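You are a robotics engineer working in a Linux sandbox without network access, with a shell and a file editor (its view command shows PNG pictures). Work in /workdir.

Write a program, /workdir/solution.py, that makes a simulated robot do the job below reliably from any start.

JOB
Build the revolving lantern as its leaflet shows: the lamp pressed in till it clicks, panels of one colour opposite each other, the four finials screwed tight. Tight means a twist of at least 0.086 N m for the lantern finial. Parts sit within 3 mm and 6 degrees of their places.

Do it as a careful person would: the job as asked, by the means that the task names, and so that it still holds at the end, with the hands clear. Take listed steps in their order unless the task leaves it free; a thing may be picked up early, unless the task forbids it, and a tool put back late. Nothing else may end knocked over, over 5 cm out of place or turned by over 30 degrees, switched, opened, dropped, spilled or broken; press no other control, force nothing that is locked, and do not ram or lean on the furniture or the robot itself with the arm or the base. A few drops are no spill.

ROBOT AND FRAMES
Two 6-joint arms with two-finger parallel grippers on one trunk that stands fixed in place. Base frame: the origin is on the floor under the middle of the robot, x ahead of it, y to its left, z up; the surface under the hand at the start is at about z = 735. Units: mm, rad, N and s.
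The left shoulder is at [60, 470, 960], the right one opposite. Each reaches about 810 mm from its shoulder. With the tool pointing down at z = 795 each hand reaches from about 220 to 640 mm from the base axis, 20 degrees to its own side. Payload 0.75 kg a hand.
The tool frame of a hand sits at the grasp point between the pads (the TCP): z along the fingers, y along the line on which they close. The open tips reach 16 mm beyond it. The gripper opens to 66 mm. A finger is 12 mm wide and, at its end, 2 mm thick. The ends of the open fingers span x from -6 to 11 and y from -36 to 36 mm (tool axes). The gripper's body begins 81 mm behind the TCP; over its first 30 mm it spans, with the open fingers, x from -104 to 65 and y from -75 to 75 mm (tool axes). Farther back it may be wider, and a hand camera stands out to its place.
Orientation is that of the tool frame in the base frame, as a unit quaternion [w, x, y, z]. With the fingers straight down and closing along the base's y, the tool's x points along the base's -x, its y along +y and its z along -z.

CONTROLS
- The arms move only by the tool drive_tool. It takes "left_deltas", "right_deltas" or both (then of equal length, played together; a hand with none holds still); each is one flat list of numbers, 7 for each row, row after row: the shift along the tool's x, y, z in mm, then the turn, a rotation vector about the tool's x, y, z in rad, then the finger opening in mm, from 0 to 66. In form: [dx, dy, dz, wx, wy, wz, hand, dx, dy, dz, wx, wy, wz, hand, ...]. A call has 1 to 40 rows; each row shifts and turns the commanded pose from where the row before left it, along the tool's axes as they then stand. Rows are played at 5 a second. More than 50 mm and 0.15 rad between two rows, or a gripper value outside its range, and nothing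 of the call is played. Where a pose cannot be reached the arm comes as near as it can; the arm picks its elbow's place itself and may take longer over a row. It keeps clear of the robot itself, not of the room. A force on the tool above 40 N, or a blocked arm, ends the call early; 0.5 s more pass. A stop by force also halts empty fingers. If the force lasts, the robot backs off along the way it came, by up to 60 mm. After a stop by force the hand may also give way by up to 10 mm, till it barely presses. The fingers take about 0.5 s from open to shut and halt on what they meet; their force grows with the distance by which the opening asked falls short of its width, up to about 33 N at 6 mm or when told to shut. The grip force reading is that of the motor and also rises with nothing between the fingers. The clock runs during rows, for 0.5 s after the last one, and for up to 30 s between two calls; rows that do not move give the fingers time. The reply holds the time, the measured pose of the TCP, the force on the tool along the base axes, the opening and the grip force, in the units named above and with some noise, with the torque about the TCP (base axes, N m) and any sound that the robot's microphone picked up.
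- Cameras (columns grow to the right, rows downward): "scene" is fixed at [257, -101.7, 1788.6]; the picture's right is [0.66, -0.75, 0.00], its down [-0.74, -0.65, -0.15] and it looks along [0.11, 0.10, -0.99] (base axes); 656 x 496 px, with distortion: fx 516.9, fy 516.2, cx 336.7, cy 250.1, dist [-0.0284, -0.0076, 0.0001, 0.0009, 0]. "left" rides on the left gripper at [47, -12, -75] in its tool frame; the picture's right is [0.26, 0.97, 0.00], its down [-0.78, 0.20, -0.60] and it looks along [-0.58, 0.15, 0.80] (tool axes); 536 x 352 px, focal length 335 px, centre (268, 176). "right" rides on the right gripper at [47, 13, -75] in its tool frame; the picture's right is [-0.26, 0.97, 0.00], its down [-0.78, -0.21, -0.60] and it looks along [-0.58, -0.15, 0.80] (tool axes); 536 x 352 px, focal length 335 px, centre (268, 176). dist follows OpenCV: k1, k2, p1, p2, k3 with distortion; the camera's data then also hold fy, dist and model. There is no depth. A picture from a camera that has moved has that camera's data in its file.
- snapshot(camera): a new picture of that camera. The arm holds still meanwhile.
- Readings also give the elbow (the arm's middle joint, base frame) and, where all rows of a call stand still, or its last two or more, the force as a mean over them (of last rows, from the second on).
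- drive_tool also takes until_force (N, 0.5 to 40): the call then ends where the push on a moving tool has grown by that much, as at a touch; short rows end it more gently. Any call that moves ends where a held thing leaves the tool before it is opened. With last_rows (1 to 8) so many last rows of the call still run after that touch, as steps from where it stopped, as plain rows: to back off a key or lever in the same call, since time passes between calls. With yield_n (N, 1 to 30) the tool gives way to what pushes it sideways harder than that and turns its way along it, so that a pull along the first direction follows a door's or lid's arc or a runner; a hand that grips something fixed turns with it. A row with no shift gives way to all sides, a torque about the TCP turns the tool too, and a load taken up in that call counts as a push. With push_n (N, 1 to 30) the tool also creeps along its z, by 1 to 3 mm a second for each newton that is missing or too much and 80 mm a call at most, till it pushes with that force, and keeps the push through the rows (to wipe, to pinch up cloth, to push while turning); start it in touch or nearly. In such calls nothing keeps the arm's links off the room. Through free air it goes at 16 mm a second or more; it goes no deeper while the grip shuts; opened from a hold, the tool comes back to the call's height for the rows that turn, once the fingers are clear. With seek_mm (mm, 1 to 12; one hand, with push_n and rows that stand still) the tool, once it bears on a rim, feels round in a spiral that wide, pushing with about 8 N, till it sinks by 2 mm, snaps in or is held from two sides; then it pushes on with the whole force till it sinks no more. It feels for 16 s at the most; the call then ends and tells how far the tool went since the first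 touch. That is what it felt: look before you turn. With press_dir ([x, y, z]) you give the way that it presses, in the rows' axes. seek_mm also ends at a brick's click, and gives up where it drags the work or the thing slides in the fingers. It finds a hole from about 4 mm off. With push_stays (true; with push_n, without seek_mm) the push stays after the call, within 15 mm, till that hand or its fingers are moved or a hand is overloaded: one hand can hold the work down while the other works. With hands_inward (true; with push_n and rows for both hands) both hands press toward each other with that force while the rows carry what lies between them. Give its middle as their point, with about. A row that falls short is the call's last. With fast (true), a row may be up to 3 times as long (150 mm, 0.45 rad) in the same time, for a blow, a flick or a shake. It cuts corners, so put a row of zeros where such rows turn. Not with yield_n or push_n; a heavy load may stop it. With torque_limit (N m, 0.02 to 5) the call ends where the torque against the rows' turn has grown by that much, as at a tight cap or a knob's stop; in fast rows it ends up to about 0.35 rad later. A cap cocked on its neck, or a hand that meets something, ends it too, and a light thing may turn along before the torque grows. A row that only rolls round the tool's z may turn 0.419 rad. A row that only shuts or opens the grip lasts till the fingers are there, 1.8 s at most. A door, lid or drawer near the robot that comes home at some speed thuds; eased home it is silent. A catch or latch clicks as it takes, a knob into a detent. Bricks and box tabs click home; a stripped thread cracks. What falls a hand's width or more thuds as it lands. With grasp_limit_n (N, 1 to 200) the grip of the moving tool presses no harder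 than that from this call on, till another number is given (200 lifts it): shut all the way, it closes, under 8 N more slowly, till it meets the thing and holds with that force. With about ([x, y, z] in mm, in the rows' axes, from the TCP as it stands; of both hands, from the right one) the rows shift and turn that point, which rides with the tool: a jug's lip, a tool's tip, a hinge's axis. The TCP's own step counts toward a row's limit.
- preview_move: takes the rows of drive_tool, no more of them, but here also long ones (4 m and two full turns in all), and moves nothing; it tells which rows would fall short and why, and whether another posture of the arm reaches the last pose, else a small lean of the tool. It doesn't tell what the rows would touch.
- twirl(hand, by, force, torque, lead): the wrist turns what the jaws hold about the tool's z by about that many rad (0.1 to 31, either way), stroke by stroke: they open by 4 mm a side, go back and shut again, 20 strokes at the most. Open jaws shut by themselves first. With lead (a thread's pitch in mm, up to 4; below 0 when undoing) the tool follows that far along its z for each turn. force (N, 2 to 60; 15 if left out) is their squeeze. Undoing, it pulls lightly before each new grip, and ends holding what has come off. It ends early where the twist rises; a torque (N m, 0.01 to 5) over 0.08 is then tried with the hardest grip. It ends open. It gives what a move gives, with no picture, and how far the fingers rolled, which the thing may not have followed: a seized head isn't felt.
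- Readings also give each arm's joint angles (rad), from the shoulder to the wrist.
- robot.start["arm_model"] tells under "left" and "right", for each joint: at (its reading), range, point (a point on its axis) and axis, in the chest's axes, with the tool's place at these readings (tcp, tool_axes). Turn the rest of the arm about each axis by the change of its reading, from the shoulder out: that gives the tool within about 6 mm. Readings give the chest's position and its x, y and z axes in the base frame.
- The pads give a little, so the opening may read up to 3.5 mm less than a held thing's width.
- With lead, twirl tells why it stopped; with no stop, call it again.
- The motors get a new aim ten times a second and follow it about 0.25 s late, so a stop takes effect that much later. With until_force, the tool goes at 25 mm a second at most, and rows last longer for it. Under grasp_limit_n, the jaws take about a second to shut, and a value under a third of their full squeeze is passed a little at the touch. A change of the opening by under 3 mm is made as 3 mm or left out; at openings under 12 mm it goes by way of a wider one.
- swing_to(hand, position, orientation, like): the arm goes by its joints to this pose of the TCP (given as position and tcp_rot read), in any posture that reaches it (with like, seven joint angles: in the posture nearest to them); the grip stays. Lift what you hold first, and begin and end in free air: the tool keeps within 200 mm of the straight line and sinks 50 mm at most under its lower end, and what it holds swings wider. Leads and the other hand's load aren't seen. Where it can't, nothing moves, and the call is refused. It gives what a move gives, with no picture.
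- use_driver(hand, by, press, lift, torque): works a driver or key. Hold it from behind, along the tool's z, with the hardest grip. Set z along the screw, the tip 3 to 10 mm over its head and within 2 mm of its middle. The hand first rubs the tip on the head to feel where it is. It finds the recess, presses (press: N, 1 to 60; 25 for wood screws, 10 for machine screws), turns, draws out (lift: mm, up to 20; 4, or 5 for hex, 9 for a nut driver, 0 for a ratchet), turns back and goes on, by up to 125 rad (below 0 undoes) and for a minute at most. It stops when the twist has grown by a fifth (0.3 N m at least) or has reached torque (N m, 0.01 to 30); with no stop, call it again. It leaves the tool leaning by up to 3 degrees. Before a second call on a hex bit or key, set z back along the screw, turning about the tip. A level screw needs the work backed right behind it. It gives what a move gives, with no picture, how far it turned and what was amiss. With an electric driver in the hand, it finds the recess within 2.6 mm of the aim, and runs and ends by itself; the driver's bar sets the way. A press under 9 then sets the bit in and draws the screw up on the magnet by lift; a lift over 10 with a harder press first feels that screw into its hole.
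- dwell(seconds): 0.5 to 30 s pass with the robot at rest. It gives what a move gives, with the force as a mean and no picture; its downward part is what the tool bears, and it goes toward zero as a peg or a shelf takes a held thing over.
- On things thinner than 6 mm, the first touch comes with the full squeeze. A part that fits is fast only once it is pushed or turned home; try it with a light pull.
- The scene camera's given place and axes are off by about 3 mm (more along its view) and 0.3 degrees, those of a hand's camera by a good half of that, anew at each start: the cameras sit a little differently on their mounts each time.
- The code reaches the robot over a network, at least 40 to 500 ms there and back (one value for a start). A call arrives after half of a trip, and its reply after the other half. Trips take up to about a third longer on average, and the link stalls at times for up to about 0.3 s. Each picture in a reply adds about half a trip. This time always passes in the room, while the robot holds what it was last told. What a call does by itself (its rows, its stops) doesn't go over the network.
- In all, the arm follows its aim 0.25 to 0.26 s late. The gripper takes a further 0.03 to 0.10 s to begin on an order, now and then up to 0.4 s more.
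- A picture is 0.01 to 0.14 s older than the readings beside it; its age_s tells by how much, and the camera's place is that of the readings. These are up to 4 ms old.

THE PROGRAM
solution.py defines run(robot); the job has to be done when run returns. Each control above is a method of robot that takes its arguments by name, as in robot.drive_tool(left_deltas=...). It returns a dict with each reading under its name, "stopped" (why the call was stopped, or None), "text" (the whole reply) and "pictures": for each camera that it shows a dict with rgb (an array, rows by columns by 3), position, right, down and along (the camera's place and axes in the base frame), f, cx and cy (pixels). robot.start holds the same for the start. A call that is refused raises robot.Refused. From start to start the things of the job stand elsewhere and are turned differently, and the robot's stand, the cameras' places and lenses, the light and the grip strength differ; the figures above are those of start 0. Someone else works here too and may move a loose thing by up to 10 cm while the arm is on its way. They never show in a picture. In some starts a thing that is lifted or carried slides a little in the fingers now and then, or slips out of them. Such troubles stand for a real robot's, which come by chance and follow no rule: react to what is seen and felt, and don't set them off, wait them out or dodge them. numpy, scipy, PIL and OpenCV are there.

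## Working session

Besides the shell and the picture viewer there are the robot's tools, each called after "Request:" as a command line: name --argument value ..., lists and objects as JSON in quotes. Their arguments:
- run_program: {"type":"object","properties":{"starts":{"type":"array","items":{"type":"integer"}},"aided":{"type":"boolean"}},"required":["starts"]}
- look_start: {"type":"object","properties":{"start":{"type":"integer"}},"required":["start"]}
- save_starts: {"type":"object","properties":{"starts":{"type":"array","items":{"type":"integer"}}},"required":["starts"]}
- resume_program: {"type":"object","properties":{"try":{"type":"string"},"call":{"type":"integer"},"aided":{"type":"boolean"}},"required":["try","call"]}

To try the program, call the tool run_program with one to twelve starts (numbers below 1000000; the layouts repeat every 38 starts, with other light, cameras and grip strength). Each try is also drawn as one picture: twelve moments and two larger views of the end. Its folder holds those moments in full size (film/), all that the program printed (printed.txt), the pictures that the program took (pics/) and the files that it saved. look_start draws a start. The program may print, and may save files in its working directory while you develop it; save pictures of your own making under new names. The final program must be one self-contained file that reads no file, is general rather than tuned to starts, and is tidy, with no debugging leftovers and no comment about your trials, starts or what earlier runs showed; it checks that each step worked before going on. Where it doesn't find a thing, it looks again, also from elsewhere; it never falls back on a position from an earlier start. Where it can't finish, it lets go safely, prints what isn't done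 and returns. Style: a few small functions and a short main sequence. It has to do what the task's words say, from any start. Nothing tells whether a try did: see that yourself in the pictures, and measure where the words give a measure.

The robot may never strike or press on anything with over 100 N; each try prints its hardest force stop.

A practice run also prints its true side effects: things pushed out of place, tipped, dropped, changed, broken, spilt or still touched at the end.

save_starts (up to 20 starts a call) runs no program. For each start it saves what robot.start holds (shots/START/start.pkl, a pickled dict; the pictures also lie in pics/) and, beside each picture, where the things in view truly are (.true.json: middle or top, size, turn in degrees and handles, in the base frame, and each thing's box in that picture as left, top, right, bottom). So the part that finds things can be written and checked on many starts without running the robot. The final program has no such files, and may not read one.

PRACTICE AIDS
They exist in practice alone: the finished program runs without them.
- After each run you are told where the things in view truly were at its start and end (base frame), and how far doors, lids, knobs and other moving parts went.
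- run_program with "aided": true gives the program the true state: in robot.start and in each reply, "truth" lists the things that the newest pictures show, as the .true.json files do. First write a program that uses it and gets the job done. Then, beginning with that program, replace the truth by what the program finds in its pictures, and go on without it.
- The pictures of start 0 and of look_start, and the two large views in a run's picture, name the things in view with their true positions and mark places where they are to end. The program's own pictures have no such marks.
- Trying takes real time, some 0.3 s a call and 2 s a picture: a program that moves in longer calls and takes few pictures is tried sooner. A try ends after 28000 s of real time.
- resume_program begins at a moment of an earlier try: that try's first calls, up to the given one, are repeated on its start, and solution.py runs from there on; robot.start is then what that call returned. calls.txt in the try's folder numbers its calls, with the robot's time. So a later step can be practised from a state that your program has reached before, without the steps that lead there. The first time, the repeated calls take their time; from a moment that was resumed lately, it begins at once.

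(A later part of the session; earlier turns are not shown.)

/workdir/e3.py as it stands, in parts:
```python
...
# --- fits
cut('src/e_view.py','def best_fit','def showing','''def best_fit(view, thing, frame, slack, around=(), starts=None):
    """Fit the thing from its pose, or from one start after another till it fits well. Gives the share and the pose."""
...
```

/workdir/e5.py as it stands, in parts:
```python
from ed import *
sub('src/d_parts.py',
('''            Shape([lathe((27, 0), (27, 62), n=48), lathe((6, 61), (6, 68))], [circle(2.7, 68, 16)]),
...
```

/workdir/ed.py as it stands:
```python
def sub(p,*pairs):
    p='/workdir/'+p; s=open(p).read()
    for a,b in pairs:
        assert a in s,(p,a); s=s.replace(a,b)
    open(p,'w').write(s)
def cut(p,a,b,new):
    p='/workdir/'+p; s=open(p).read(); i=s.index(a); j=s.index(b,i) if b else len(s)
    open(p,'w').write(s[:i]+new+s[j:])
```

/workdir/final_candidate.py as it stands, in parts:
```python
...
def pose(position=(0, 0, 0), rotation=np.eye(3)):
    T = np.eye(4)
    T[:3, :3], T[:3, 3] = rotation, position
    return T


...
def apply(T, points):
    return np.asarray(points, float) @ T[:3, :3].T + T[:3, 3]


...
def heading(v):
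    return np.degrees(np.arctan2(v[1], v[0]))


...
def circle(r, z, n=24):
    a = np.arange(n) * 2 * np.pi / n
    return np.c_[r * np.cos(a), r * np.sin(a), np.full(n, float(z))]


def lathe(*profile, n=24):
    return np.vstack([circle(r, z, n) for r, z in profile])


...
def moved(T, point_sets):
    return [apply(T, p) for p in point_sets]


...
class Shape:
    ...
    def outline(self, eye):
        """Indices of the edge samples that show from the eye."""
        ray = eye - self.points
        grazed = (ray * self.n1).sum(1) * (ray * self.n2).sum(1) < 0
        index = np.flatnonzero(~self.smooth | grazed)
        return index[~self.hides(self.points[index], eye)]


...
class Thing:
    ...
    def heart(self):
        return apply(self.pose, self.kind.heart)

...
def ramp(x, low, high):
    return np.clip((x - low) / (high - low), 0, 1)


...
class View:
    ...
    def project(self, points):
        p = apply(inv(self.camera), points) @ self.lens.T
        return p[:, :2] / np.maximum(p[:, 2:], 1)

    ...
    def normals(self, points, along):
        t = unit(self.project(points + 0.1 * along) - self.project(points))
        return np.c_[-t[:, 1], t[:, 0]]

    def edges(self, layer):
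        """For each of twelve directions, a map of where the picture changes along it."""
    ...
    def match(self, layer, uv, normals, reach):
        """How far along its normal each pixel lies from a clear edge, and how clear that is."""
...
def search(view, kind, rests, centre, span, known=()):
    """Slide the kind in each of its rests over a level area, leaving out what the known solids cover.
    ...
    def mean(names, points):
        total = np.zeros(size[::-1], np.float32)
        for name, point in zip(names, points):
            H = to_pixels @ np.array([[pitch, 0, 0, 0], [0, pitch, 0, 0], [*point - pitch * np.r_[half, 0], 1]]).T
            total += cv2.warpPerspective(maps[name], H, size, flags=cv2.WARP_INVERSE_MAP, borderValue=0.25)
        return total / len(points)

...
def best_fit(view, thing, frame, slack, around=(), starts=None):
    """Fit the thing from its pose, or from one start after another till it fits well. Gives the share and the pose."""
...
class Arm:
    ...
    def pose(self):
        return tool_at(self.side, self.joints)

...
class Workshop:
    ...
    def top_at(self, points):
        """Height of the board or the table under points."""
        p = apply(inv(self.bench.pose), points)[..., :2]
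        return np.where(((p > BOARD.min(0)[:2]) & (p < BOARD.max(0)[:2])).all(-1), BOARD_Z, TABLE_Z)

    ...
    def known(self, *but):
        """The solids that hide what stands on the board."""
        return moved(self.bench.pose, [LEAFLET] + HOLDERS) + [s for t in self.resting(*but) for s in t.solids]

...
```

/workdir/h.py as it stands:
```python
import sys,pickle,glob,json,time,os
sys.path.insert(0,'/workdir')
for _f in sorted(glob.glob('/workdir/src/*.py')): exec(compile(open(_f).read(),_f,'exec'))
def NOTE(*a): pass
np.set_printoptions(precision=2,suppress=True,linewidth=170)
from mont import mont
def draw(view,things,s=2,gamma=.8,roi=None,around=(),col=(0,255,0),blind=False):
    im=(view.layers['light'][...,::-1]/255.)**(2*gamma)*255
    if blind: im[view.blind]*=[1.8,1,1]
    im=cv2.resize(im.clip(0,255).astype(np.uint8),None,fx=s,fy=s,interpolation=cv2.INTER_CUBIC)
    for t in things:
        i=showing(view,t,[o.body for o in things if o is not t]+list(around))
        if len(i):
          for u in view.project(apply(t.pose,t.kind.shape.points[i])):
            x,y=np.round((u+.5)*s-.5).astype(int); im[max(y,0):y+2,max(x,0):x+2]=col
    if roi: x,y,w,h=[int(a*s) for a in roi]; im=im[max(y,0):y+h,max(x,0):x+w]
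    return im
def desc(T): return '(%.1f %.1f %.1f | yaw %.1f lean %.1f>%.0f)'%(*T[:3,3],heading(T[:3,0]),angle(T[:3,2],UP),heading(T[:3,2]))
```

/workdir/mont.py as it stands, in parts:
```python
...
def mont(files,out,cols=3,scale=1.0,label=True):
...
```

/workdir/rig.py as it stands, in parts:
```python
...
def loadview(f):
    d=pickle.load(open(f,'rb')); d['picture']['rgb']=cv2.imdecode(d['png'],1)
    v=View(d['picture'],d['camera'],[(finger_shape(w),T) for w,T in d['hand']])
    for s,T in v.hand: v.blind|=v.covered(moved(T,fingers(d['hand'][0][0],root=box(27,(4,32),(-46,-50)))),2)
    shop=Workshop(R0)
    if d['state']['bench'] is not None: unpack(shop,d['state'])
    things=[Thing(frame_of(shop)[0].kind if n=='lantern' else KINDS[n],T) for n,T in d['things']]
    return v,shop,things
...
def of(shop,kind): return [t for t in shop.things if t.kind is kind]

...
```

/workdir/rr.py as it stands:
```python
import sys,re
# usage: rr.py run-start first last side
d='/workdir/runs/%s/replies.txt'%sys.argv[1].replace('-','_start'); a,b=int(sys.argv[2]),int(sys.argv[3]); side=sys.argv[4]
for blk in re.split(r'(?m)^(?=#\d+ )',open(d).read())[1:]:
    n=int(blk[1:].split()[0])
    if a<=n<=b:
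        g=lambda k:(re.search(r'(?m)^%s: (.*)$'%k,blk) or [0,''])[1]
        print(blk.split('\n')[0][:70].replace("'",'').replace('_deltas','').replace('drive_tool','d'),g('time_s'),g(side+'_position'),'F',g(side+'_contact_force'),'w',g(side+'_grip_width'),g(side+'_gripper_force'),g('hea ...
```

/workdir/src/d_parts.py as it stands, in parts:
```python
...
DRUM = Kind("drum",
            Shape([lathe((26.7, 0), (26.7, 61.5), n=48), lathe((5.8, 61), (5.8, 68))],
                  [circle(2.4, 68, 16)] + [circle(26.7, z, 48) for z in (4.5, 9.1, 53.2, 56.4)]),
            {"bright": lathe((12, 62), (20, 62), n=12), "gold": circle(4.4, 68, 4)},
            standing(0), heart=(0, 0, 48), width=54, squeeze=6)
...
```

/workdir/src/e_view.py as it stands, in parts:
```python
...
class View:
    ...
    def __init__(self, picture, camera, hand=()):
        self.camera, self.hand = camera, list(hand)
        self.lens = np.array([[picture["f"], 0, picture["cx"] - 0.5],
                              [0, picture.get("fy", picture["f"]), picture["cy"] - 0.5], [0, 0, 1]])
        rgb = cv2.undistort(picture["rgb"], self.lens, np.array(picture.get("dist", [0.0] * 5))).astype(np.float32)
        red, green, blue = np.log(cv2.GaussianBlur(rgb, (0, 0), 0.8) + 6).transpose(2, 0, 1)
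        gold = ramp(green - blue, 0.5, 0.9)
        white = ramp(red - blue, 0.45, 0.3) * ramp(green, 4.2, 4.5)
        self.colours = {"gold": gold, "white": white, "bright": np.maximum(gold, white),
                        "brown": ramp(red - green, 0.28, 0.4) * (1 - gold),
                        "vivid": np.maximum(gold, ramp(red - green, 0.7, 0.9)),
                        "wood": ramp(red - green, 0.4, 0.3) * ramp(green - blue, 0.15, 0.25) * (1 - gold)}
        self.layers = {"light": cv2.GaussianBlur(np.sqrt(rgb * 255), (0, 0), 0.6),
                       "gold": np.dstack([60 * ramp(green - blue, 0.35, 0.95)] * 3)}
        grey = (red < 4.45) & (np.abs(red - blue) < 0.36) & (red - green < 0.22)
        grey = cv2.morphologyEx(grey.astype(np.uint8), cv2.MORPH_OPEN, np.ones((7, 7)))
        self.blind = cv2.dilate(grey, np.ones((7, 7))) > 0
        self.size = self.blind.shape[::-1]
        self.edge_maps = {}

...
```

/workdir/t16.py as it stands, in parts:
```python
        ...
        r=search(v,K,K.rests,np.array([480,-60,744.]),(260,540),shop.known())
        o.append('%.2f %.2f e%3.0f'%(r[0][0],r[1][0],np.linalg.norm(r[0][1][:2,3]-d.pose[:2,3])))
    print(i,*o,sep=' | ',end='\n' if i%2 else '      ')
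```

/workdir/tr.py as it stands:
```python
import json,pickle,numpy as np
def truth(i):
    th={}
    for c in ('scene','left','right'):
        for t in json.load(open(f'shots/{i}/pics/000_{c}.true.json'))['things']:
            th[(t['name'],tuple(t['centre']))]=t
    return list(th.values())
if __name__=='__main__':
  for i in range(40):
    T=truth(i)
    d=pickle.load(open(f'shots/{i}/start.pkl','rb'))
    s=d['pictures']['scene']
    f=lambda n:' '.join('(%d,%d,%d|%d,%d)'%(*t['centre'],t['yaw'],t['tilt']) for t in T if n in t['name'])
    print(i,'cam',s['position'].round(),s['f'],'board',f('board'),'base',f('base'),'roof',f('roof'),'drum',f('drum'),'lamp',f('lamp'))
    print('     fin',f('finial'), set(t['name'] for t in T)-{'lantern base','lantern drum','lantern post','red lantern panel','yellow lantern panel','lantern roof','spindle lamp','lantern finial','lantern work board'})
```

```bash
cd /workdir; grep -nE "search v3[0-9] |cal " runs/032_start32/log.txt | cut -c1-420; ls runs/032_start32/v | head -24; python - <<'E'
from tr import truth
for t in truth(32):
    if 'post' not in t['name'] and 'panel' not in t['name']: print(t['name'],t['centre'],t['yaw'],t['tilt'])
E
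```

```text
29:[32 63s]   search v32 roof 0.73 0.37 0.31 0.29 (552.4 -287.7 744.0 | yaw 4.0 lean 0.0>0)
30:[32 63s]   search v32 drum 0.45 0.44 0.41 0.36 (629.0 -255.8 744.0 | yaw 0.0 lean 0.0>0)
31:[32 63s]   search v32 lamp 0.69 0.48 0.46 0.46 (374.0 -227.8 758.0 | yaw -80.0 lean 90.0>-80)
32:[32 63s]   search v32 finial 0.81 0.80 0.76 0.53 (438.8 -293.9 753.0 | yaw -150.0 lean 90.0>-150)
33:[32 63s] cal (617.1 -62.8 744.0 | yaw 2.2 lean 0.1>-157) [0.9 0.4 0.7 0.6 0.7 1.  0.7 0.8 0.5 1.2 1.4 0.7] [array([-0.2,  0.4, -0.7,  1. ,  1.3, -0.1]), array([-0.6, -0.3,  0.3,  1.9,  0.3, -0.9])] [('base', array([617., -63., 766.])), ('lamp', array([ 378., -249.,  758.])), ('finial', array([ 433., -299.,  744.])), ('roof', array([ 556., -288.,  760.])), ('finial', array([410., -62., 755.])), ('drum', array([ 629
36:[34 79s]   search v34 lamp 0.30 0.30 0.23 0.22 (377.8 -265.8 744.0 | yaw 0.0 lean 0.0>0)
37:[34 79s]   search v34 lamp 0.71 0.67 0.49 0.44 (374.7 -230.3 758.0 | yaw -80.0 lean 90.0>-80)
0003_racks.pkl
0003_sbase.pkl
0003_sracks.pkl
0005_base.pkl
0007_base.pkl
0009_base.pkl
0011_base.pkl
0013_base.pkl
0015_base.pkl
0018_base.pkl
0020_base.pkl
0022_base.pkl
0024_base.pkl
0026_base.pkl
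0028_base.pkl
0032_sdrum.pkl
0032_sfinial.pkl
0032_slamp.pkl
0032_sroof.pkl
0034_blamp.pkl
0034_slamp.pkl
0036_blamp.pkl
0042_blamp.pkl
0048_blamp.pkl
lantern base [618.0, -65.0, 759.0] -178.0 0
lantern drum [385.0, -63.0, 775.0] -55.0 0
lantern roof [554.0, -292.0, 759.0] 5.0 7
spindle lamp [383.0, -281.0, 758.0] -80.0 90
lantern finial [339.0, 108.0, 753.0] 43.0 90
lantern finial [460.0, 6.0, 753.0] 57.0 90
lantern finial [663.0, -260.0, 753.0] -15.0 90
lantern finial [433.0, -304.0, 744.0] 125.0 90
```

```bash
cd /workdir && python - <<'E'
from rig import *
v,shop,things=loadview('runs/032_start32/v/0032_sdrum.pkl')
im=draw(v,things,s=3,roi=(130,60,400,330))
cv2.imwrite('v/a.png',im)
print(v.project(np.array([[385,-63,790.],[629,-256,790]])))
E
```

```text
[[345.78 319.39]
 [482.08 259.92]]
```

View /workdir/v/a.png

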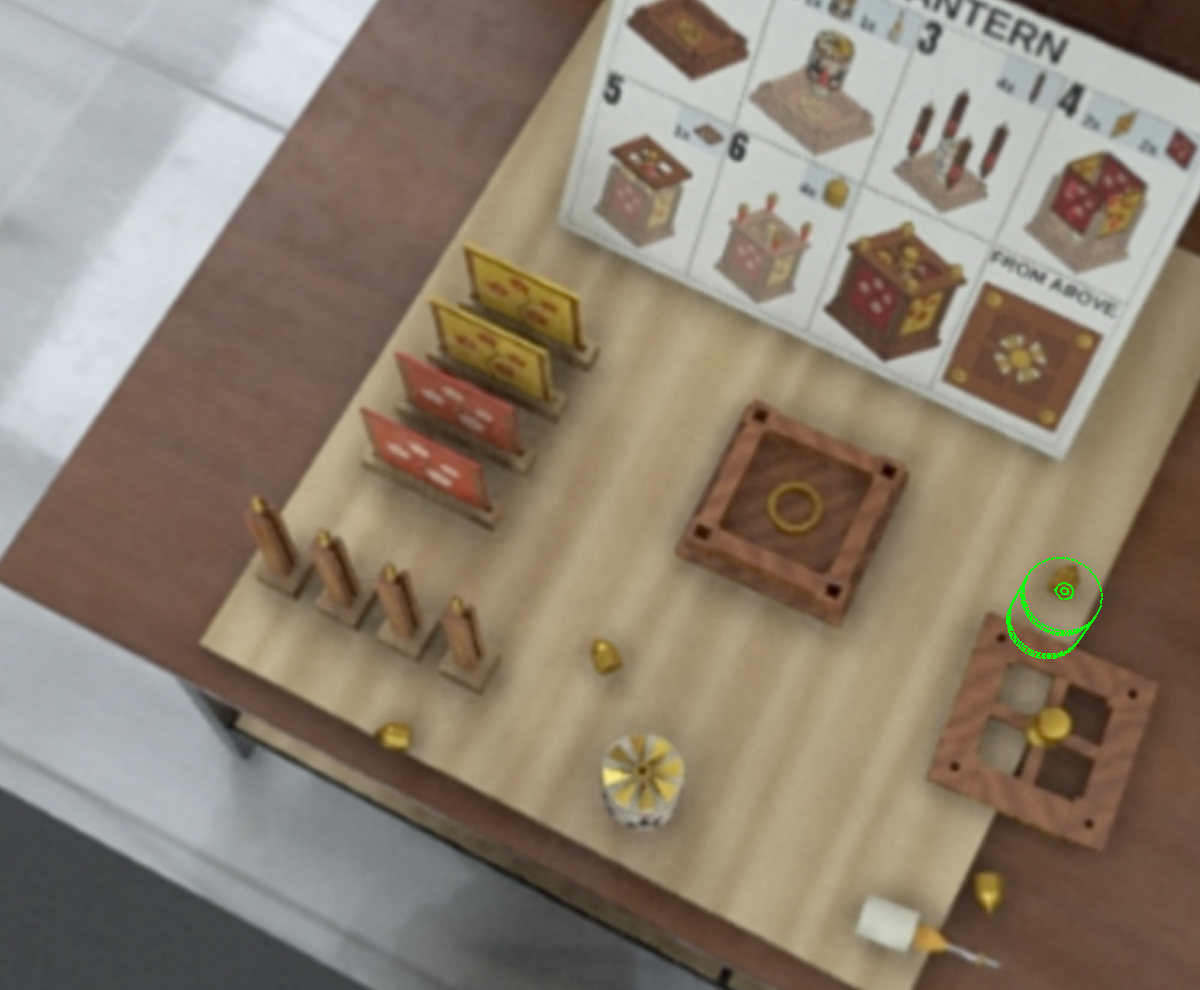

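```bash
cd /workdir && grep -hE "search v3[0-9] (drum|roof|lamp|finial)" runs/032_*/log.txt | grep -E "^\[3[0-4] " | awk '{print $5,$6,$7,$8,$9,($5=="finial"?"":$10" "$11)}' | sort -s -k1,1 | awk '{k=$1; $1=""; a[k]=a[k] " |" $0} END{for(k in a) print k, a[k]}' | cut -c1-900; cat t17.py | head -30; cat tr.py
```

```text
finial  | 0.84 0.81 0.79 0.78 | 0.84 0.82 0.79 0.63 | 0.81 0.80 0.80 0.65 | 0.81 0.80 0.76 0.53 | 0.83 0.82 0.79 0.39 | 0.84 0.81 0.81 0.79 | 0.82 0.82 0.82 0.59 | 0.83 0.83 0.80 0.79 | 0.83 0.82 0.81 0.71 | 0.82 0.81 0.80 0.74 | 0.81 0.80 0.78 0.75
drum  | 0.58 0.35 0.33 0.31 (503.6 -270.8 | 0.40 0.34 0.32 0.30 (433.3 -312.8 | 0.43 0.39 0.37 0.32 (330.1 -108.5 | 0.45 0.44 0.41 0.36 (629.0 -255.8 | 0.57 0.45 0.34 0.34 (385.2 -221.8 | 0.50 0.33 0.32 0.29 (418.8 -108.1 | 0.57 0.41 0.31 0.30 (477.9 -236.5 | 0.83 0.50 0.45 0.44 (473.8 -236.5 | 0.54 0.33 0.33 0.31 (374.2 -299.6 | 0.47 0.37 0.34 0.32 (477.9 -233.7 | 0.44 0.35 0.34 0.34 (439.4 93.8 | 0.54 0.33 0.32 0.31 (352.5 -233.2
roof  | 0.75 0.38 0.38 0.38 (626.7 -264.0 | 0.74 0.38 0.34 0.31 (584.1 -348.9 | 0.72 0.32 0.32 0.32 (504.3 -205.5 | 0.73 0.37 0.31 0.29 (552.4 -287.7 | 0.74 0.38 0.36 0.35 (535.6 -290.5 | 0.70 0.41 0.35 0.35 (613.4 -248.1 | 0.72 0.34 0.33 0.31 (631.6 -197.1 | 0.79 0.35 0.32 0.32 (504.0 -331.6 | 0.76 0.49 0.36 0.30 (632.3 -323.8 | 0.75 0.30 0.29 0.29 (618.9 -267.2 | 0.71 0.35 0.34 0.31 (605.6 -139.9
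lamp  | 0.53 0.35 0.34 0.34 (558.0 254.4 | 0.70 0.45 0.44 0.42 (280.4 -321.6 | 0.59 0.58 0.41 0.41 (369.2 201.8 | 0.69 0.48 0.46 0.46 (374.0 -227.8 | 0.30 0.30 0.23 0.22 (377.8 -265.8 | 0.71 0.67 0.49 0.44 (374.7 -230.3 | 0.52 0.38 0.38 0.35 (335.7 258.2 | 0.73 0.41 0.37 0.33 (342.8 235.4 | 0.71 0.48 0.35 0.35 (342.7 35.9 | 0.69 0.42 0.40 0.40 (397.2 -28.2 | 0.82 0.44 0.42 0.37 (396.0 277.8 | 0.73 0.48 0.42 0.42 (384.0 -13.3 | 0.72 0.41 0.38 0.36 (309.8 310.0
from rig import *
ims=[]
for f in sys.argv[1:]:
    r,n=f.split(':'); f=glob.glob('runs/%s/v/%04d_*.pkl'%(r.replace('-','_start'),int(n)))[0]
    v,shop,th=loadview(f); t=min(of(shop,th[0].kind),key=lambda t:np.linalg.norm(t.heart-th[0].heart)); t0=time.time()
    shop.left.held=shop.right.held=None
    ok=shop.spot(v,t); print(f,ok,desc(th[0].pose),desc(t.pose),'%.1fs'%(time.time()-t0))
    u=v.project(t.heart[None])[0]; x,y=np.clip(u-45,0,np.array(v.size)-90)
    ims.append(draw(v,[t],4,roi=(x,y,90,90)))
mont(ims,'v/a.png',4)
import json,pickle,numpy as np
def truth(i):
    th={}
    for c in ('scene','left','right'):
        for t in json.load(open(f'shots/{i}/pics/000_{c}.true.json'))['things']:
            th[(t['name'],tuple(t['centre']))]=t
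    return list(th.values())
if __name__=='__main__':
  for i in range(40):
    T=truth(i)
    d=pickle.load(open(f'shots/{i}/start.pkl','rb'))
    s=d['pictures']['scene']
    f=lambda n:' '.join('(%d,%d,%d|%d,%d)'%(*t['centre'],t['yaw'],t['tilt']) for t in T if n in t['name'])
    print(i,'cam',s['position'].round(),s['f'],'board',f('board'),'base',f('base'),'roof',f('roof'),'drum',f('drum'),'lamp',f('lamp'))
    print('     fin',f('finial'), set(t['name'] for t in T)-{'lantern base','lantern drum','lantern post','red lantern panel','yellow lantern panel','lantern roof','spindle lamp','lantern finial','lantern work board'})
```

```bash
cd /workdir && cat > t20.py <<'E'
from rig import *
from tr import truth
def scenes():
    for d in sorted(glob.glob('runs/03[012]_start*')):
        fs=sorted(glob.glob(d+'/v/00[23]*_sdrum.pkl'))
        for f in fs[:1]:
            v,shop,th=loadview(f)
            if v.size[0]>600: yield int(d.split('start')[1]),v,shop
if __name__=='__main__':
  ims=[]
  for s,v,shop in scenes():
    t=next(t for t in truth(s%38) if 'drum' in t['name']); c=np.array(t['centre'],float); T=pose(np.r_[c[:2],shop.top_at(c)])
    d=Thing(DRUM,T); f,T=best_fit(v,d,pose(d.heart),(5,5,1,1,1,1)); d.pose=T
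    o=[]
    for col,m in DRUM.marks.items():
        u=v.project(apply(T,m)).round().astype(int); o.append(v.colours[col][u[:,1],u[:,0]].mean())
    idx=DRUM.shape.outline(apply(inv(T),v.camera[:3,3])); p=apply(T,DRUM.shape.points[idx]); n=v.normals(p,DRUM.shape.along[idx]@T[:3,:3].T); u=v.project(p).round().astype(int)
    E=np.array(v.edges('light')); e=E[np.round(heading(n.T)/15).astype(int)%12,u[:,1],u[:,0]]
    print(s,c,'fit %.2f'%f,np.round(o,2),'edge %.2f'%e.mean(),'blind %.2f'%v.blind[u[:,1],u[:,0]].mean())
    x,y=v.project(d.heart[None])[0]-25; ims.append(draw(v,[],5,roi=(x,y,50,50),blind=True))
  mont(ims[:28],'v/a.png',7)
E
python t20.py
```

```text
0 [ 302. -241.  775.] fit 0.87 [0.43 0.39] edge 0.59 blind 0.00
2 [403. -32. 775.] fit 0.89 [0.49 0.46] edge 0.57 blind 0.00
3 [ 311. -127.  775.] fit 0.75 [0.21 0.38] edge 0.51 blind 0.00
4 [539. -87. 775.] fit 0.81 [0.38 0.5 ] edge 0.56 blind 0.00
5 [ 314. -123.  775.] fit 0.76 [0.37 0.42] edge 0.61 blind 0.00
6 [414. 177. 775.] fit 0.83 [0.62 0.68] edge 0.70 blind 0.00
7 [290. -66. 775.] fit 0.93 [0.37 0.33] edge 0.59 blind 0.00
8 [390.   9. 775.] fit 0.82 [0.22 0.45] edge 0.48 blind 0.00
10 [ 371. -179.  775.] fit 0.76 [0.27 0.54] edge 0.55 blind 0.00
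11 [351. -36. 775.] fit 0.83 [0.22 0.36] edge 0.52 blind 0.00
12 [ 409. -108.  775.] fit 0.78 [0.3  0.48] edge 0.54 blind 0.00
14 [ 304. -111.  775.] fit 0.78 [0.25 0.4 ] edge 0.56 blind 0.00
15 [ 364. -293.  775.] fit 0.71 [0.38 0.67] edge 0.57 blind 0.00
16 [ 470. -229.  775.] fit 0.78 [0.27 0.67] edge 0.47 blind 0.00
17 [432.  93. 775.] fit 0.86 [0.28 0.46] edge 0.62 blind 0.00
18 [350. -86. 775.] fit 0.85 [0.35 0.28] edge 0.54 blind 0.00
19 [ 345. -233.  775.] fit 0.80 [0.29 0.48] edge 0.63 blind 0.00
20 [353. -84. 775.] fit 0.80 [0.24 0.42] edge 0.50 blind 0.00
9 [ 334. -141.  775.] fit 0.82 [0.37 0.5 ] edge 0.56 blind 0.00
22 [ 508. -274.  775.] fit 0.71 [0.48 0.65] edge 0.55 blind 0.00
24 [ 427. -313.  775.] fit 0.77 [0.31 0.43] edge 0.45 blind 0.00
26 [ 331. -112.  775.] fit 0.86 [0.27 0.31] edge 0.60 blind 0.00
32 [385. -63. 775.] fit 0.78 [0.3  0.38] edge 0.51 blind 0.00
37 [ 373. -223.  775.] fit 0.79 [0.54 0.47] edge 0.62 blind 0.00
50 [ 409. -108.  775.] fit 0.78 [0.34 0.58] edge 0.56 blind 0.00
51 [ 475. -238.  775.] fit 0.77 [0.39 0.68] edge 0.61 blind 0.00
53 [ 364. -293.  775.] fit 0.92 [0.38 0.33] edge 0.70 blind 0.00
54 [ 470. -229.  775.] fit 0.79 [0.4  0.53] edge 0.44 blind 0.00
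55 [432.  93. 775.] fit 0.91 [0.32 0.47] edge 0.55 blind 0.00
57 [ 345. -233.  775.] fit 0.91 [0.34 0.32] edge 0.72 blind 0.00
```

View /workdir/v/a.png

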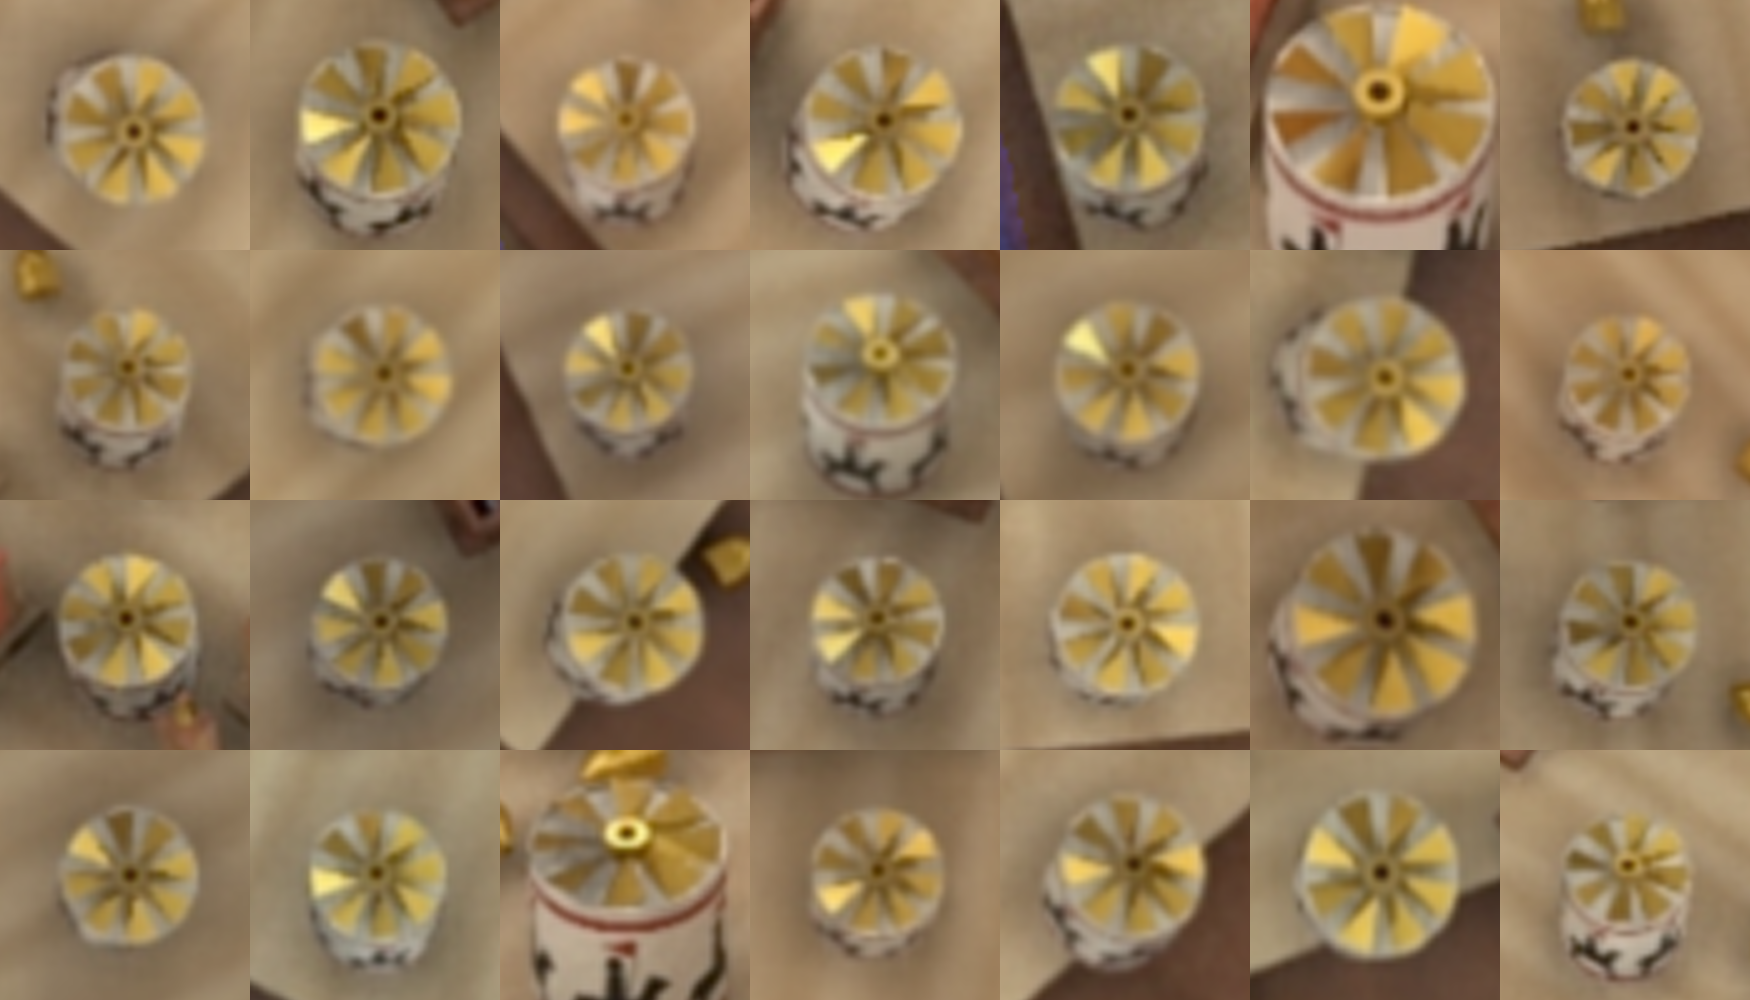

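```bash
cd /workdir && cat > t21.py <<'E'
from t20 import *
import copy
variants={'now':DRUM.marks,'a':{'g5':lathe((13,62),(21,62),n=12)},'b':{'s5':lathe((13,62),(21,62),n=12)},'c':{'s3':lathe((13,62),(21,62),n=12)},'d':{'s3':lathe((4.4,68),(13,62),(21,62),n=12)}}
res={k:[] for k in variants}
for s,v,shop in scenes():
    t=next(t for t in truth(s%38) if 'drum' in t['name']); c=np.array(t['centre'],float)
    rgb=cv2.undistort(v.picture['rgb'],v.lens,np.array(v.picture['dist'])).astype(np.float32)
    r,g,b=np.log(cv2.GaussianBlur(rgb,(0,0),.8)+6).transpose(2,0,1)
    soft=ramp(g-b,.48,.68)
    v.colours.update(g5=cv2.dilate(v.colours['gold'],np.ones((5,5))),s5=cv2.dilate(soft,np.ones((5,5))),s3=cv2.dilate(soft,np.ones((3,3))))
    for k,m in variants.items():
        K=copy.copy(DRUM); K.marks=m
        hits=search(v,K,K.rests,np.array([480,-60,BOARD_Z]),(260,540),moved(shop.bench.pose,[LEAFLET]+HOLDERS)+[x for t in shop.things[:9] for x in t.solids])
        d=[np.linalg.norm(T[:2,3]-c[:2]) for _,T in hits]
        res[k].append((max([sc for (sc,_),e in zip(hits,d) if e<15],default=0),max(sc for (sc,_),e in zip(hits,d) if e>30)))
for k,r in res.items():
    r=np.array(r); print(k,'true min %.2f med %.2f; false max %.2f med %.2f; least margin %.2f'%(r[:,0].min(),np.median(r[:,0]),r[:,1].max(),np.median(r[:,1]),(r[:,0]-r[:,1]).min()))
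E
python t21.py
```

```text
now true min 0.39 med 0.47; false max 0.52 med 0.36; least margin -0.00
a true min 0.49 med 0.64; false max 0.50 med 0.37; least margin 0.12
b true min 0.65 med 0.73; false max 0.53 med 0.39; least margin 0.19
c true min 0.56 med 0.67; false max 0.50 med 0.36; least margin 0.15
d true min 0.60 med 0.69; false max 0.54 med 0.41; least margin 0.13
```

```bash
cd /workdir && python - <<'E'
from ed import *
sub('src/e_view.py',
('''        white = ramp(red - blue, 0.45, 0.3) * ramp(green, 4.2, 4.5)
        self.colours = {"gold": gold, "white": white, "bright": np.maximum(gold, white),
''','''        self.colours = {"gold": gold, "gilt": cv2.dilate(ramp(green - blue, 0.48, 0.68), np.ones((5, 5))),
                        "white": ramp(red - blue, 0.45, 0.3) * ramp(green, 4.2, 4.5),
'''))
sub('src/d_parts.py',('''{"bright": lathe((12, 62), (20, 62), n=12), "gold": circle(4.4, 68, 4)}''','''{"gilt": lathe((13, 62), (21, 62), n=12)}'''))
E
cat > t22.py <<'E'
from rig import *
for f in sorted(glob.glob('runs/032_*/v/*_bdrum.pkl'))[::3]:
    v,shop,th=loadview(f); t=of(shop,DRUM)[0]
    if t.seat is not None or shop.right.held or shop.left.held: continue
    hits=search(v,DRUM,DRUM.rests,np.r_[t.heart[:2],shop.top_at(t.heart)],30,shop.known(t))
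    print(f[9:30].replace('start',''),'%.2f %.2f'%(hits[0][0],hits[1][0] if len(hits)>1 else 0),np.linalg.norm(hits[0][1][:2,3]-th[0].pose[:2,3]).round(1),end=' | ')
E
python t22.py; echo; for s in 24 26 22; do echo == $s; grep -B9 -A4 "TROUBLE" runs/032_start$s/log.txt | grep -v "search" | cut -c1-165; done
```

```text
22/v/0053_bdrum. 0.85 0.47 0.9 | 22/v/0069_bdrum. 0.91 0.41 0.9 | 22/v/0244_bdrum. 0.74 0.48 1.4 | 24/v/0039_bdrum. 0.33 0.30 41.2 | 24/v/0047_bdrum. 0.62 0.43 3.1 | 24/v/0155_bdrum. 0.81 0.48 1.0 | 26/v/0278_bdrum. 0.88 0.44 0.4 | 32/v/0141_bdrum. 0.23 0.20 26.3 | 32/v/0250_bdrum. 0.62 0.44 0.4 | 37/v/0040_bdrum. 0.65 0.64 0.7 | 37/v/0292_bdrum. 0.81 0.32 0.3 | 50/v/0324_bdrum. 0.92 0.45 0.7 | 51/v/0034_bdrum. 0.76 0.43 0.6 | 51/v/0048_bdrum. 0.81 0.42 1.3 | 51/v/0296_bdrum. 0.71 0.44 1.3 | 53/v/0037_bdrum. 0.75 0.52 0.2 | 53/v/0169_bdrum. 0.69 0.40 0.6 | 54/v/0270_bdrum. 0.80 0.46 0.8 | 55/v/0986_bdrum. 0.69 0.47 1.2 | 55/v/1000_bdrum. 0.70 0.64 2.9 | 57/v/0934_bdrum. 0.91 0.42 0.7 | 
== 24
[35 92s] SAVED 1
[35 92s] === STEP 1 set the base ready cpu 32
[37 94s]   fit v37 drum 0.78 (431.3 -311.6 742.8 | yaw -1.9 lean 2.1>-94) d[-0.5  0.3 -1.2]
[37 94s] > next_move  drum[ 431. -313.  791.]
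[37 94s] < next_move (G(right [ 431.1 -313.3  796.8] tilt0 w54), (429.5 -475.0 735.0 | yaw 0.0 lean 0.0>0)) cpu0
[37 94s] > pick  drum[ 431. -313.  791.] G(right [ 431.1 -313.3  796.8] tilt0 w54)
[39 98s]   fit v39 drum 0.16 (432.9 -314.0 742.8 | yaw -1.7 lean 1.7>-126) d[ 0.9 -1.8 -0. ]
[39 98s] ! pick the drum isn't where it was
[39 98s] NOTE TROUBLE the drum isn't where it was [-1.1, -0.9, 2.0]
[41 102s]   fit v41 drum 0.05 (433.6 -309.9 742.9 | yaw -1.9 lean 2.0>-93) d[2.4 1.7 0. ]
--
[64 133s]   fit v64 finial 0.75 (464.5 -252.3 752.6 | yaw 96.5 lean 89.4>99) d[-0.2  0.1 -0.3]
[64 133s]   fit v64 finial 0.45 (463.2 -248.9 759.4 | yaw -85.4 lean 127.9>94) d[-0.2 -0.5 -0.9]
[64 133s] > next_move  finial[ 463. -243.  753.]
[64 133s] < next_move (G(right [ 463.1 -243.5  762. ] tilt0 w18), (400.5 -549.0 744.2 | yaw -15.0 lean 90.0>-15)) cpu0
[64 133s] > pick  finial[ 463. -243.  753.] G(right [ 463.1 -243.5  762. ] tilt0 w18)
[66 135s]   fit v66 finial 0.75 (464.8 -252.3 751.9 | yaw 99.5 lean 88.2>99) d[ 0.3  0.  -0.5]
[69 140s] < pick None cpu0
[71 147s]   >> drive_tool {'stopped': 'stopped in row 21 (right hand): the held thing left the tool; the commanded pose is now the measured one'}
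[71 147s] NOTE TROUBLE the finial slipped from the right hand [1.0, 0.6, 2.0]
[73 150s]   fit v73 base 0.65 (520.1 -135.4 743.5 | yaw 5.3 lean 0.3>-179) d[-0.2  0.6 -0.5]
[73 150s] > plan_base_move  base[ 520. -135.  766.]
[73 150s] < plan_base_move (G(right [ 470.1 -140.   778.2] tilt0 w14), (392.2 -214.4 743.9 | yaw 3.6 lean 0.0>-32)) cpu0
== 26
[156 334s] === STEP 2 lay out the parts cpu 49
[158 338s]   fit v158 lamp 0.81 (372.0 201.4 757.7 | yaw -60.6 lean 90.8>118) d[-0.4 -0.1 -0.5]
[158 338s] > next_move  lamp[362. 221. 757.]
[158 338s] < next_move (G(left [341.5 269.2 767.8] tilt32 w3), (463.0 -40.1 758.0 | yaw -165.0 lean 90.0>-165)) cpu8
[158 338s] > pick  lamp[362. 221. 757.] G(left [341.5 269.2 767.8] tilt32 w3)
[160 352s]   fit v160 lamp 0.80 (373.4 200.6 757.3 | yaw -61.4 lean 91.0>119) d[ 1.  -1.  -0.6]
[166 360s] ! pick the fingers missed the lamp
[166 360s] NOTE TROUBLE the fingers missed the lamp [1.7, 0.2, -3.6]
[168 362s]   fit v168 lantern 0.86 (348.6 -170.6 744.3 | yaw 2.5 lean 0.1>-29) d[-0.5  0.1 -0.3]
--
[237 506s] < next_move None cpu0
[239 511s]   fit v239 finial 0.44 (338.3 194.1 743.9 | yaw 1.5 lean 0.3>70) d[ 0.1 -0.2 -0.1]
[239 511s]   fit v239 finial 0.90 (344.0 200.6 752.7 | yaw -150.9 lean 89.9>-140) d[-0.3  0.5 -0.3]
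[239 511s]   fit v239 finial 0.38 (334.1 200.4 760.3 | yaw 124.5 lean 128.0>-55) d[ 0.7 -0.7  0. ]
[239 511s] > next_move  finial[337. 195. 753.]
[239 511s] ! next_move no way to take the finial
[239 511s] NOTE TROUBLE no way to take the finial [0.4, 1.2, 2.7]
[241 545s]   fit v241 lantern 0.82 (349.2 -171.1 744.4 | yaw 2.6 lean 0.1>96) d[-0.6 -0.4  0.1]
[243 550s]   fit v243 finial 0.32 (338.4 197.2 743.9 | yaw 0.7 lean 0.2>121) d[-1.2 -0.2 -0.1]
[243 550s]   fit v243 finial 0.92 (343.9 200.6 752.7 | yaw 42.0 lean 90.2>-140) d[-0.1 -0.1 -0.3]
[243 550s]   fit v243 finial 0.67 (331.1 193.0 760.2 | yaw -154.8 lean 127.9>25) d[ 0.4  0.3 -0.1]
[243 550s] > next_move  finial[337. 195. 753.]
[243 550s] ! next_move no way to take the finial
[243 550s] NOTE TROUBLE no way to take the finial [0.9, 0.9, -3.2]
[245 582s]   fit v245 lantern 0.88 (349.7 -171.2 744.3 | yaw 2.7 lean 0.1>88) d[ 0.5 -0.  -0.1]
[245 582s] SAVED 3
[245 582s] === STEP 3 tell the panels apart cpu 158
--
[912 1837s]   fit v912 finial 0.93 (343.6 201.4 753.3 | yaw -144.1 lean 89.7>-139) d[-0.1 -0.1  0.3]
[912 1837s]   fit v912 finial 0.40 (338.8 198.8 759.8 | yaw 50.5 lean 128.0>-130) d[-0.9 -0.  -0.5]
[912 1837s] > next_move  finial[337. 196. 753.]
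[912 1837s] < next_move (G(left [341.7 199.8 764.6] tilt30 w18), (271.6 -48.2 753.2 | yaw -120.0 lean 90.0>-120)) cpu0
[912 1837s] > pick  finial[337. 196. 753.] G(left [341.7 199.8 764.6] tilt30 w18)
[914 1844s]   fit v914 finial 0.77 (343.4 201.1 752.7 | yaw -136.3 lean 88.9>-138) d[-0.2 -0.4 -0.5]
[918 1850s] < pick None cpu0
[920 1855s]   >> drive_tool {'stopped': 'stopped in row 7 (left hand): the held thing left the tool; the commanded pose is now the measured one'}
[920 1855s] NOTE TROUBLE the finial slipped from the left hand [1.0, 0.3, -3.8]
[922 1857s]   fit v922 lantern 0.69 (348.3 -172.2 745.0 | yaw 2.6 lean 0.3>15) d[-1.3 -0.7 -0.3]
== 22
[204 458s] > next_move  roof[ 389. -668.  760.]
[204 458s] < next_move None cpu0
[206 464s]   fit v206 finial 0.71 (641.3 51.6 752.5 | yaw 118.0 lean 89.6>113) d[ 1.2  0.8 -0.4]
[206 464s]   fit v206 finial 0.40 (626.2 48.7 760.4 | yaw -148.1 lean 127.9>32) d[ 0.  -0.4  0.1]
[206 464s] > next_move  finial[638.  60. 753.]
[206 464s] ! next_move no way to take the finial
[206 464s] NOTE TROUBLE no way to take the finial [-8.1, -5.5, 1.3]
[208 475s]   fit v208 lantern 0.94 (390.3 -214.4 744.2 | yaw 0.3 lean 0.1>153) d[0.4 0.4 0.1]
[210 480s]   fit v210 finial 0.37 (643.0 59.9 744.0 | yaw 0.1 lean 0.3>72) d[-0.3  0.   0. ]
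[210 480s]   fit v210 finial 0.95 (642.5 51.0 752.9 | yaw 125.4 lean 89.7>117) d[ 0.  -0.2 -0. ]
[210 480s]   fit v210 finial 0.32 (622.3 51.9 760.2 | yaw -174.1 lean 128.1>6) d[ 0.3 -2.9 -0.1]
[210 480s] > next_move  finial[638.  59. 753.]
[210 480s] ! next_move no way to take the finial
[210 480s] NOTE TROUBLE no way to take the finial [-8.5, -8.2, 2.8]
[212 490s]   fit v212 lantern 0.88 (389.8 -214.4 744.0 | yaw 0.3 lean 0.1>176) d[-0.5  0.  -0.2]
[212 490s] SAVED 3
[212 490s] === STEP 3 tell the panels apart cpu 77
--
[989 2046s]   fit v989 finial 0.73 (438.6 -269.2 888.6 | yaw 94.4 lean 0.2>123) d[-0.   0.1 -0. ]
[989 2046s] NOTE sight [ 0.   0.1 -0. ] 4059 0.94421023 [-1.3, -0.7, 0.4]
[996 2068s] NOTE roll 36.42 0 4.71 17.1 [ 0.07  0.63 18.6 ] [0.2, 0.3, -0.2]
[999 2073s]   fit v999 finial 0.79 (437.9 -270.4 888.5 | yaw 94.4 lean 0.1>154) d[-0.8 -1.3 -0. ]
[999 2073s] NOTE sight [-0.7 -1.2 -0. ] 4136 0.9323795 [-3.6, -0.2, 0.4]
[1005 2089s]   >> drive_tool {'stopped': 'stopped in row 25 (right hand): the held thing left the tool; the commanded pose is now the measured one'}
[1005 2089s] NOTE roll 38.82 0 2.39 0.0 [-2.19  2.16 15.44] [0.3, 0.2, -0.5]
[1008 2093s]   fit v1008 finial 0.16 (430.6 -274.2 888.5 | yaw 94.4 lean 0.2>72) d[-7.2 -3.8  0. ]
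[1008 2093s] NOTE sight [-7.2 -3.8  0. ] 4072 0.021945681 [0.1, -0.4, -2.5]
[1008 2093s] NOTE TROUBLE the finial doesn't show between the fingers [0.1, -0.4, -2.5]
[1012 2099s]   fit v1012 lantern 0.72 (394.9 -218.2 744.5 | yaw 3.7 lean 0.5>60) d[-0.3 -1.   0.1]
[1014 2104s]   fit v1014 finial 0.80 (447.8 -264.3 888.5 | yaw 98.2 lean 0.5>33) d[-0.8 -0.5 -0.1]
[1014 2104s] NOTE sight [-0.8 -0.5 -0.1] 2164 0.9045812 [-6.5, -3.0, -1.1]
```

```bash
cd /workdir && python rr.py 032-22 1000 1024 right | cut -c1-200; grep -A12 "^#1005 " runs/032_start22/replies.txt | grep -E "moment|stopped"; grep -hE "NOTE roll" runs/032_*/log.txt | awk '$6>0 {print $5,$6,$7,$8}' | tr '\n' ';' | cut -c1-2500
```

```text
#1000 d {right: 1} 2074.6 [441.6, -269.3, 909.4] F [6.8, 4.0, -0.3] w 44.1 0.1  
#1001 d {right: 1} 2075.7 [441.4, -269.5, 909.5] F [2.8, 1.5, 0.0] w 44.1 0.0  
#1002 d {right: 1} 2076.8 [442.2, -270.8, 909.5] F [0.6, -0.4, 0.0] w 44.1 0.1  
#1003 d {right: 2, grasp_limit_n: 200.0} 2078.3 [442.4, -271.0, 909.4] F [2.0, 1.1, 0.4] w 17.6 31.6  
#1004 d {right: 1} 2079.4 [442.9, -270.5, 909.3] F [2.7, 0.7, 8.6] w 17.5 31.0  
#1005 d {right: 40, torque_limit: 0.1} 2088.9 [439.8, -272.8, 904.5] F [0.3, 0.2, -0.5] w 0.0 24.3  
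#1006 d {right: 2} 2090.7 [441.2, -270.9, 907.7] F [0.1, -0.5, -2.9] w 43.7 0.0  
#1007 d {right: 6} 2092.8 [441.8, -270.4, 909.0] F [0.1, -0.4, -2.5] w 43.7 0.1  
#1008 snapshot {camera: right}   F  w    
#1009 d {right: 2} 2094.9 [441.6, -270.2, 909.5] F [0.9, -0.3, -2.4] w 57.8 0.1  
#1010 d {right: 5} 2096.8 [441.4, -270.2, 957.3] F [1.6, 0.4, -3.1] w 57.8 0.1  
#1011 d {right: 5} 2099.0 [417.6, -250.1, 1059.7] F [5.2, 3.0, 2.0] w 65.7 0.0  
#1012 snapshot {camera: right}   F  w    
#1013 d {right: 5} 2104.0 [452.3, -263.8, 955.2] F [-6.5, -3.0, -1.1] w 43.7 0.0  
#1014 snapshot {camera: right}   F  w    
#1015 d {right: 5} 2106.5 [452.0, -264.1, 910.0] F [0.8, 0.3, 2.5] w 43.7 0.2  
#1016 d {right: 2} 2107.8 [451.4, -264.3, 908.2] F [4.0, 1.0, 0.0] w 43.7 0.1  
#1017 d {right: 1} 2108.9 [451.3, -264.4, 908.1] F [3.0, 2.3, 0.1] w 43.7 0.1  
#1018 snapshot {camera: right}   F  w    
#1019 d {right: 1} 2110.6 [451.3, -264.4, 908.1] F [-4.1, -1.8, -1.1] w 43.7 0.0  
#1020 d {right: 1} 2111.7 [451.3, -264.0, 910.1] F [-2.2, -0.7, -1.5] w 43.7 0.1  
#1021 d {right: 1} 2112.8 [452.0, -263.9, 910.2] F [3.6, 2.8, 1.1] w 43.7 0.1  
#1022 d {right: 2, grasp_limit_n: 200.0} 2114.3 [452.1, -264.0, 909.7] F [4.1, 2.1, 1.3] w 18.0 30.9  
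#1023 d {right: 1} 2115.4 [452.3, -264.0, 909.3] F [2.4, 2.2, 7.6] w 18.0 30.9  
#1024 d {right: 40, torque_limit: 0.1} 2118.8 [452.3, -264.2, 908.3] F [0.7, 0.6, 0.7] w 17.6 30.9  
left_moment: [-0.06, 0.0, -0.03]
37.84 1 1.62 17.8;38.04 2 0.07 17.8;38.24 3 0.05 17.8;37.76 1 1.57 17.5;38.13 2 0.36 17.5;38.49 3 0.36 15.7;37.62 1 1.59 16.7;37.82 2 0.05 16.7;38.02 3 0.04 16.7;0.53 1 0.53 17.6;0.73 2 0.06 17.6;0.93 3 0.05 17.8;38.54 1 2.35 17.8;38.74 2 0.03 17.8;38.94 3 0.05 17.8;37.75 1 1.53 17.6;37.95 2 0.05 17.6;38.15 3 0.06 17.8;37.96 1 1.91 17.8;38.16 2 0.03 17.6;38.36 3 0.03 17.8;37.81 1 1.44 17.8;38.01 2 0.06 17.8;38.21 3 0.04 17.8;37.8 1 1.64 17.6;38.0 2 0.07 17.6;38.2 3 0.05 17.6;37.65 1 1.5 17.6;37.85 2 0.05 17.3;38.05 3 0.03 17.6;37.8 1 1.8 17.9;38.0 2 0.06 17.9;38.2 3 0.07 17.6;38.33 1 1.94 17.9;38.53 2 0.02 17.6;38.73 3 0.14 17.3;37.67 1 1.48 17.7;37.87 2 0.05 17.7;38.07 3 0.04 17.7;37.34 1 1.15 17.7;37.54 2 0.09 17.7;37.74 3 0.07 17.7;37.55 1 1.59 17.4;37.75 2 0.04 17.4;37.95 3 0.04 17.4;37.59 1 1.22 17.4;37.79 2 0.08 17.7;37.99 3 0.05 17.7;37.72 1 1.56 16.8;37.92 2 0.03 16.8;38.12 3 0.04 16.8;38.82 1 2.65 16.8;39.02 2 0.02 16.8;39.22 3 0.03 16.4;37.59 1 1.59 17.2;37.79 2 0.09 17.2;37.99 3 0.05 17.6;38.86 1 2.55 16.8;39.06 2 0.02 16.8;39.26 3 0.02 16.8;38.13 1 1.94 17.6;38.33 2 0.06 17.6;38.53 3 0.05 17.6;37.9 1 1.65 17.7;38.1 2 0.04 17.7;38.3 3 0.03 17.7;37.77 1 1.73 17.7;37.97 2 0.05 17.7;38.17 3 0.04 17.7;37.52 1 1.2 17.6;37.72 2 0.09 17.7;37.92 3 0.06 17.7;38.86 1 2.64 18.0;39.85 1 0.06 16.8;40.05 2 0.07 16.8;40.25 3 0.03 16.8;37.62 1 1.4 17.6;37.85 2 0.22 17.6;38.05 3 0.12 17.6;37.76 1 1.61 17.6;37.96 2 0.04 17.6;38.16 3 0.19 18.0;38.3 1 1.88 16.8;38.5 2 0.03 16.8;38.7 3 0.02 16.8;
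```

```bash
cd /workdir && for d in runs/03[012]_*; do t=$(grep -h "TROUBLE" $d/log.txt | sed -E 's/^\[([0-9]+) [0-9]+s\] NOTE TROUBLE (the )?/\1 /; s/ \[[^]]*\]$//' | grep slipped | sed 's/slipped from the //; s/ hand//' | tr '\n' ';'); [ -n "$t" ] && echo "${d#runs/} $t"; done; python - <<'E'
import glob,re,numpy as np
for f in sorted(glob.glob('runs/03[012]_*/log.txt')):
    o=[]
    for l in open(f):
        m=re.match(r'\[(\d+) .*NOTE grip (\w+) ([\d.]+) \[(.*?)\] \[(.*?)\]',l)
        if m and float(m[3])>.45:
            g=np.array(m[4].split(),float); d=np.array(m[5].split(),float)
            if d[2]<-5.5 or abs(g[4])>7: o.append('%s %s dz%.0f sw%.0f'%(m[1],m[2],d[2],g[4]))
    if o: print(f[5:16],'; '.join(o[:8]))
E
```

```text
030_start4 194 finial right;
030_start8 261 finial right;
031_start15 58 finial right;239 finial right;
031_start17 151 drum right;183 drum right;232 finial right;259 finial right;
031_start19 167 finial right;
031_start9 175 finial right;
032_start24 71 finial right;
032_start26 920 finial left;
032_start50 216 finial right;
032_start51 129 finial right;
032_start57 57 finial right;150 finial right;381 finial right;452 finial right;
030_start0/ 402 post dz-7 sw0; 881 finial dz-6 sw-1
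030_start2/ 683 finial dz-4 sw8; 691 finial dz3 sw7; 859 finial dz-7 sw1
030_start4/ 715 panel dz-6 sw-0
030_start8/ 851 finial dz1 sw7
031_start10 507 panel dz-8 sw-1
031_start11 471 panel dz-11 sw-3
031_start14 438 panel dz-14 sw-2
031_start15 489 panel dz-11 sw-2; 526 panel dz-12 sw0; 605 panel dz-10 sw-1
031_start16 496 panel dz-12 sw1
031_start18 414 panel dz-8 sw-0; 451 panel dz-11 sw-3
031_start19 483 panel dz-14 sw-0
031_start20 506 panel dz-15 sw-2; 540 panel dz-6 sw1
031_start9/ 451 panel dz-7 sw-0; 490 panel dz-13 sw-2; 526 panel dz-6 sw-2
032_start24 201 finial dz1 sw-8
032_start26 424 post dz-6 sw-2; 506 panel dz-8 sw-2
032_start32 510 panel dz-10 sw-3
032_start50 604 panel dz-7 sw1
032_start51 523 panel dz-8 sw3
032_start57 101 base dz-8 sw1; 177 finial dz1 sw-8; 1007 post dz-7 sw4
```

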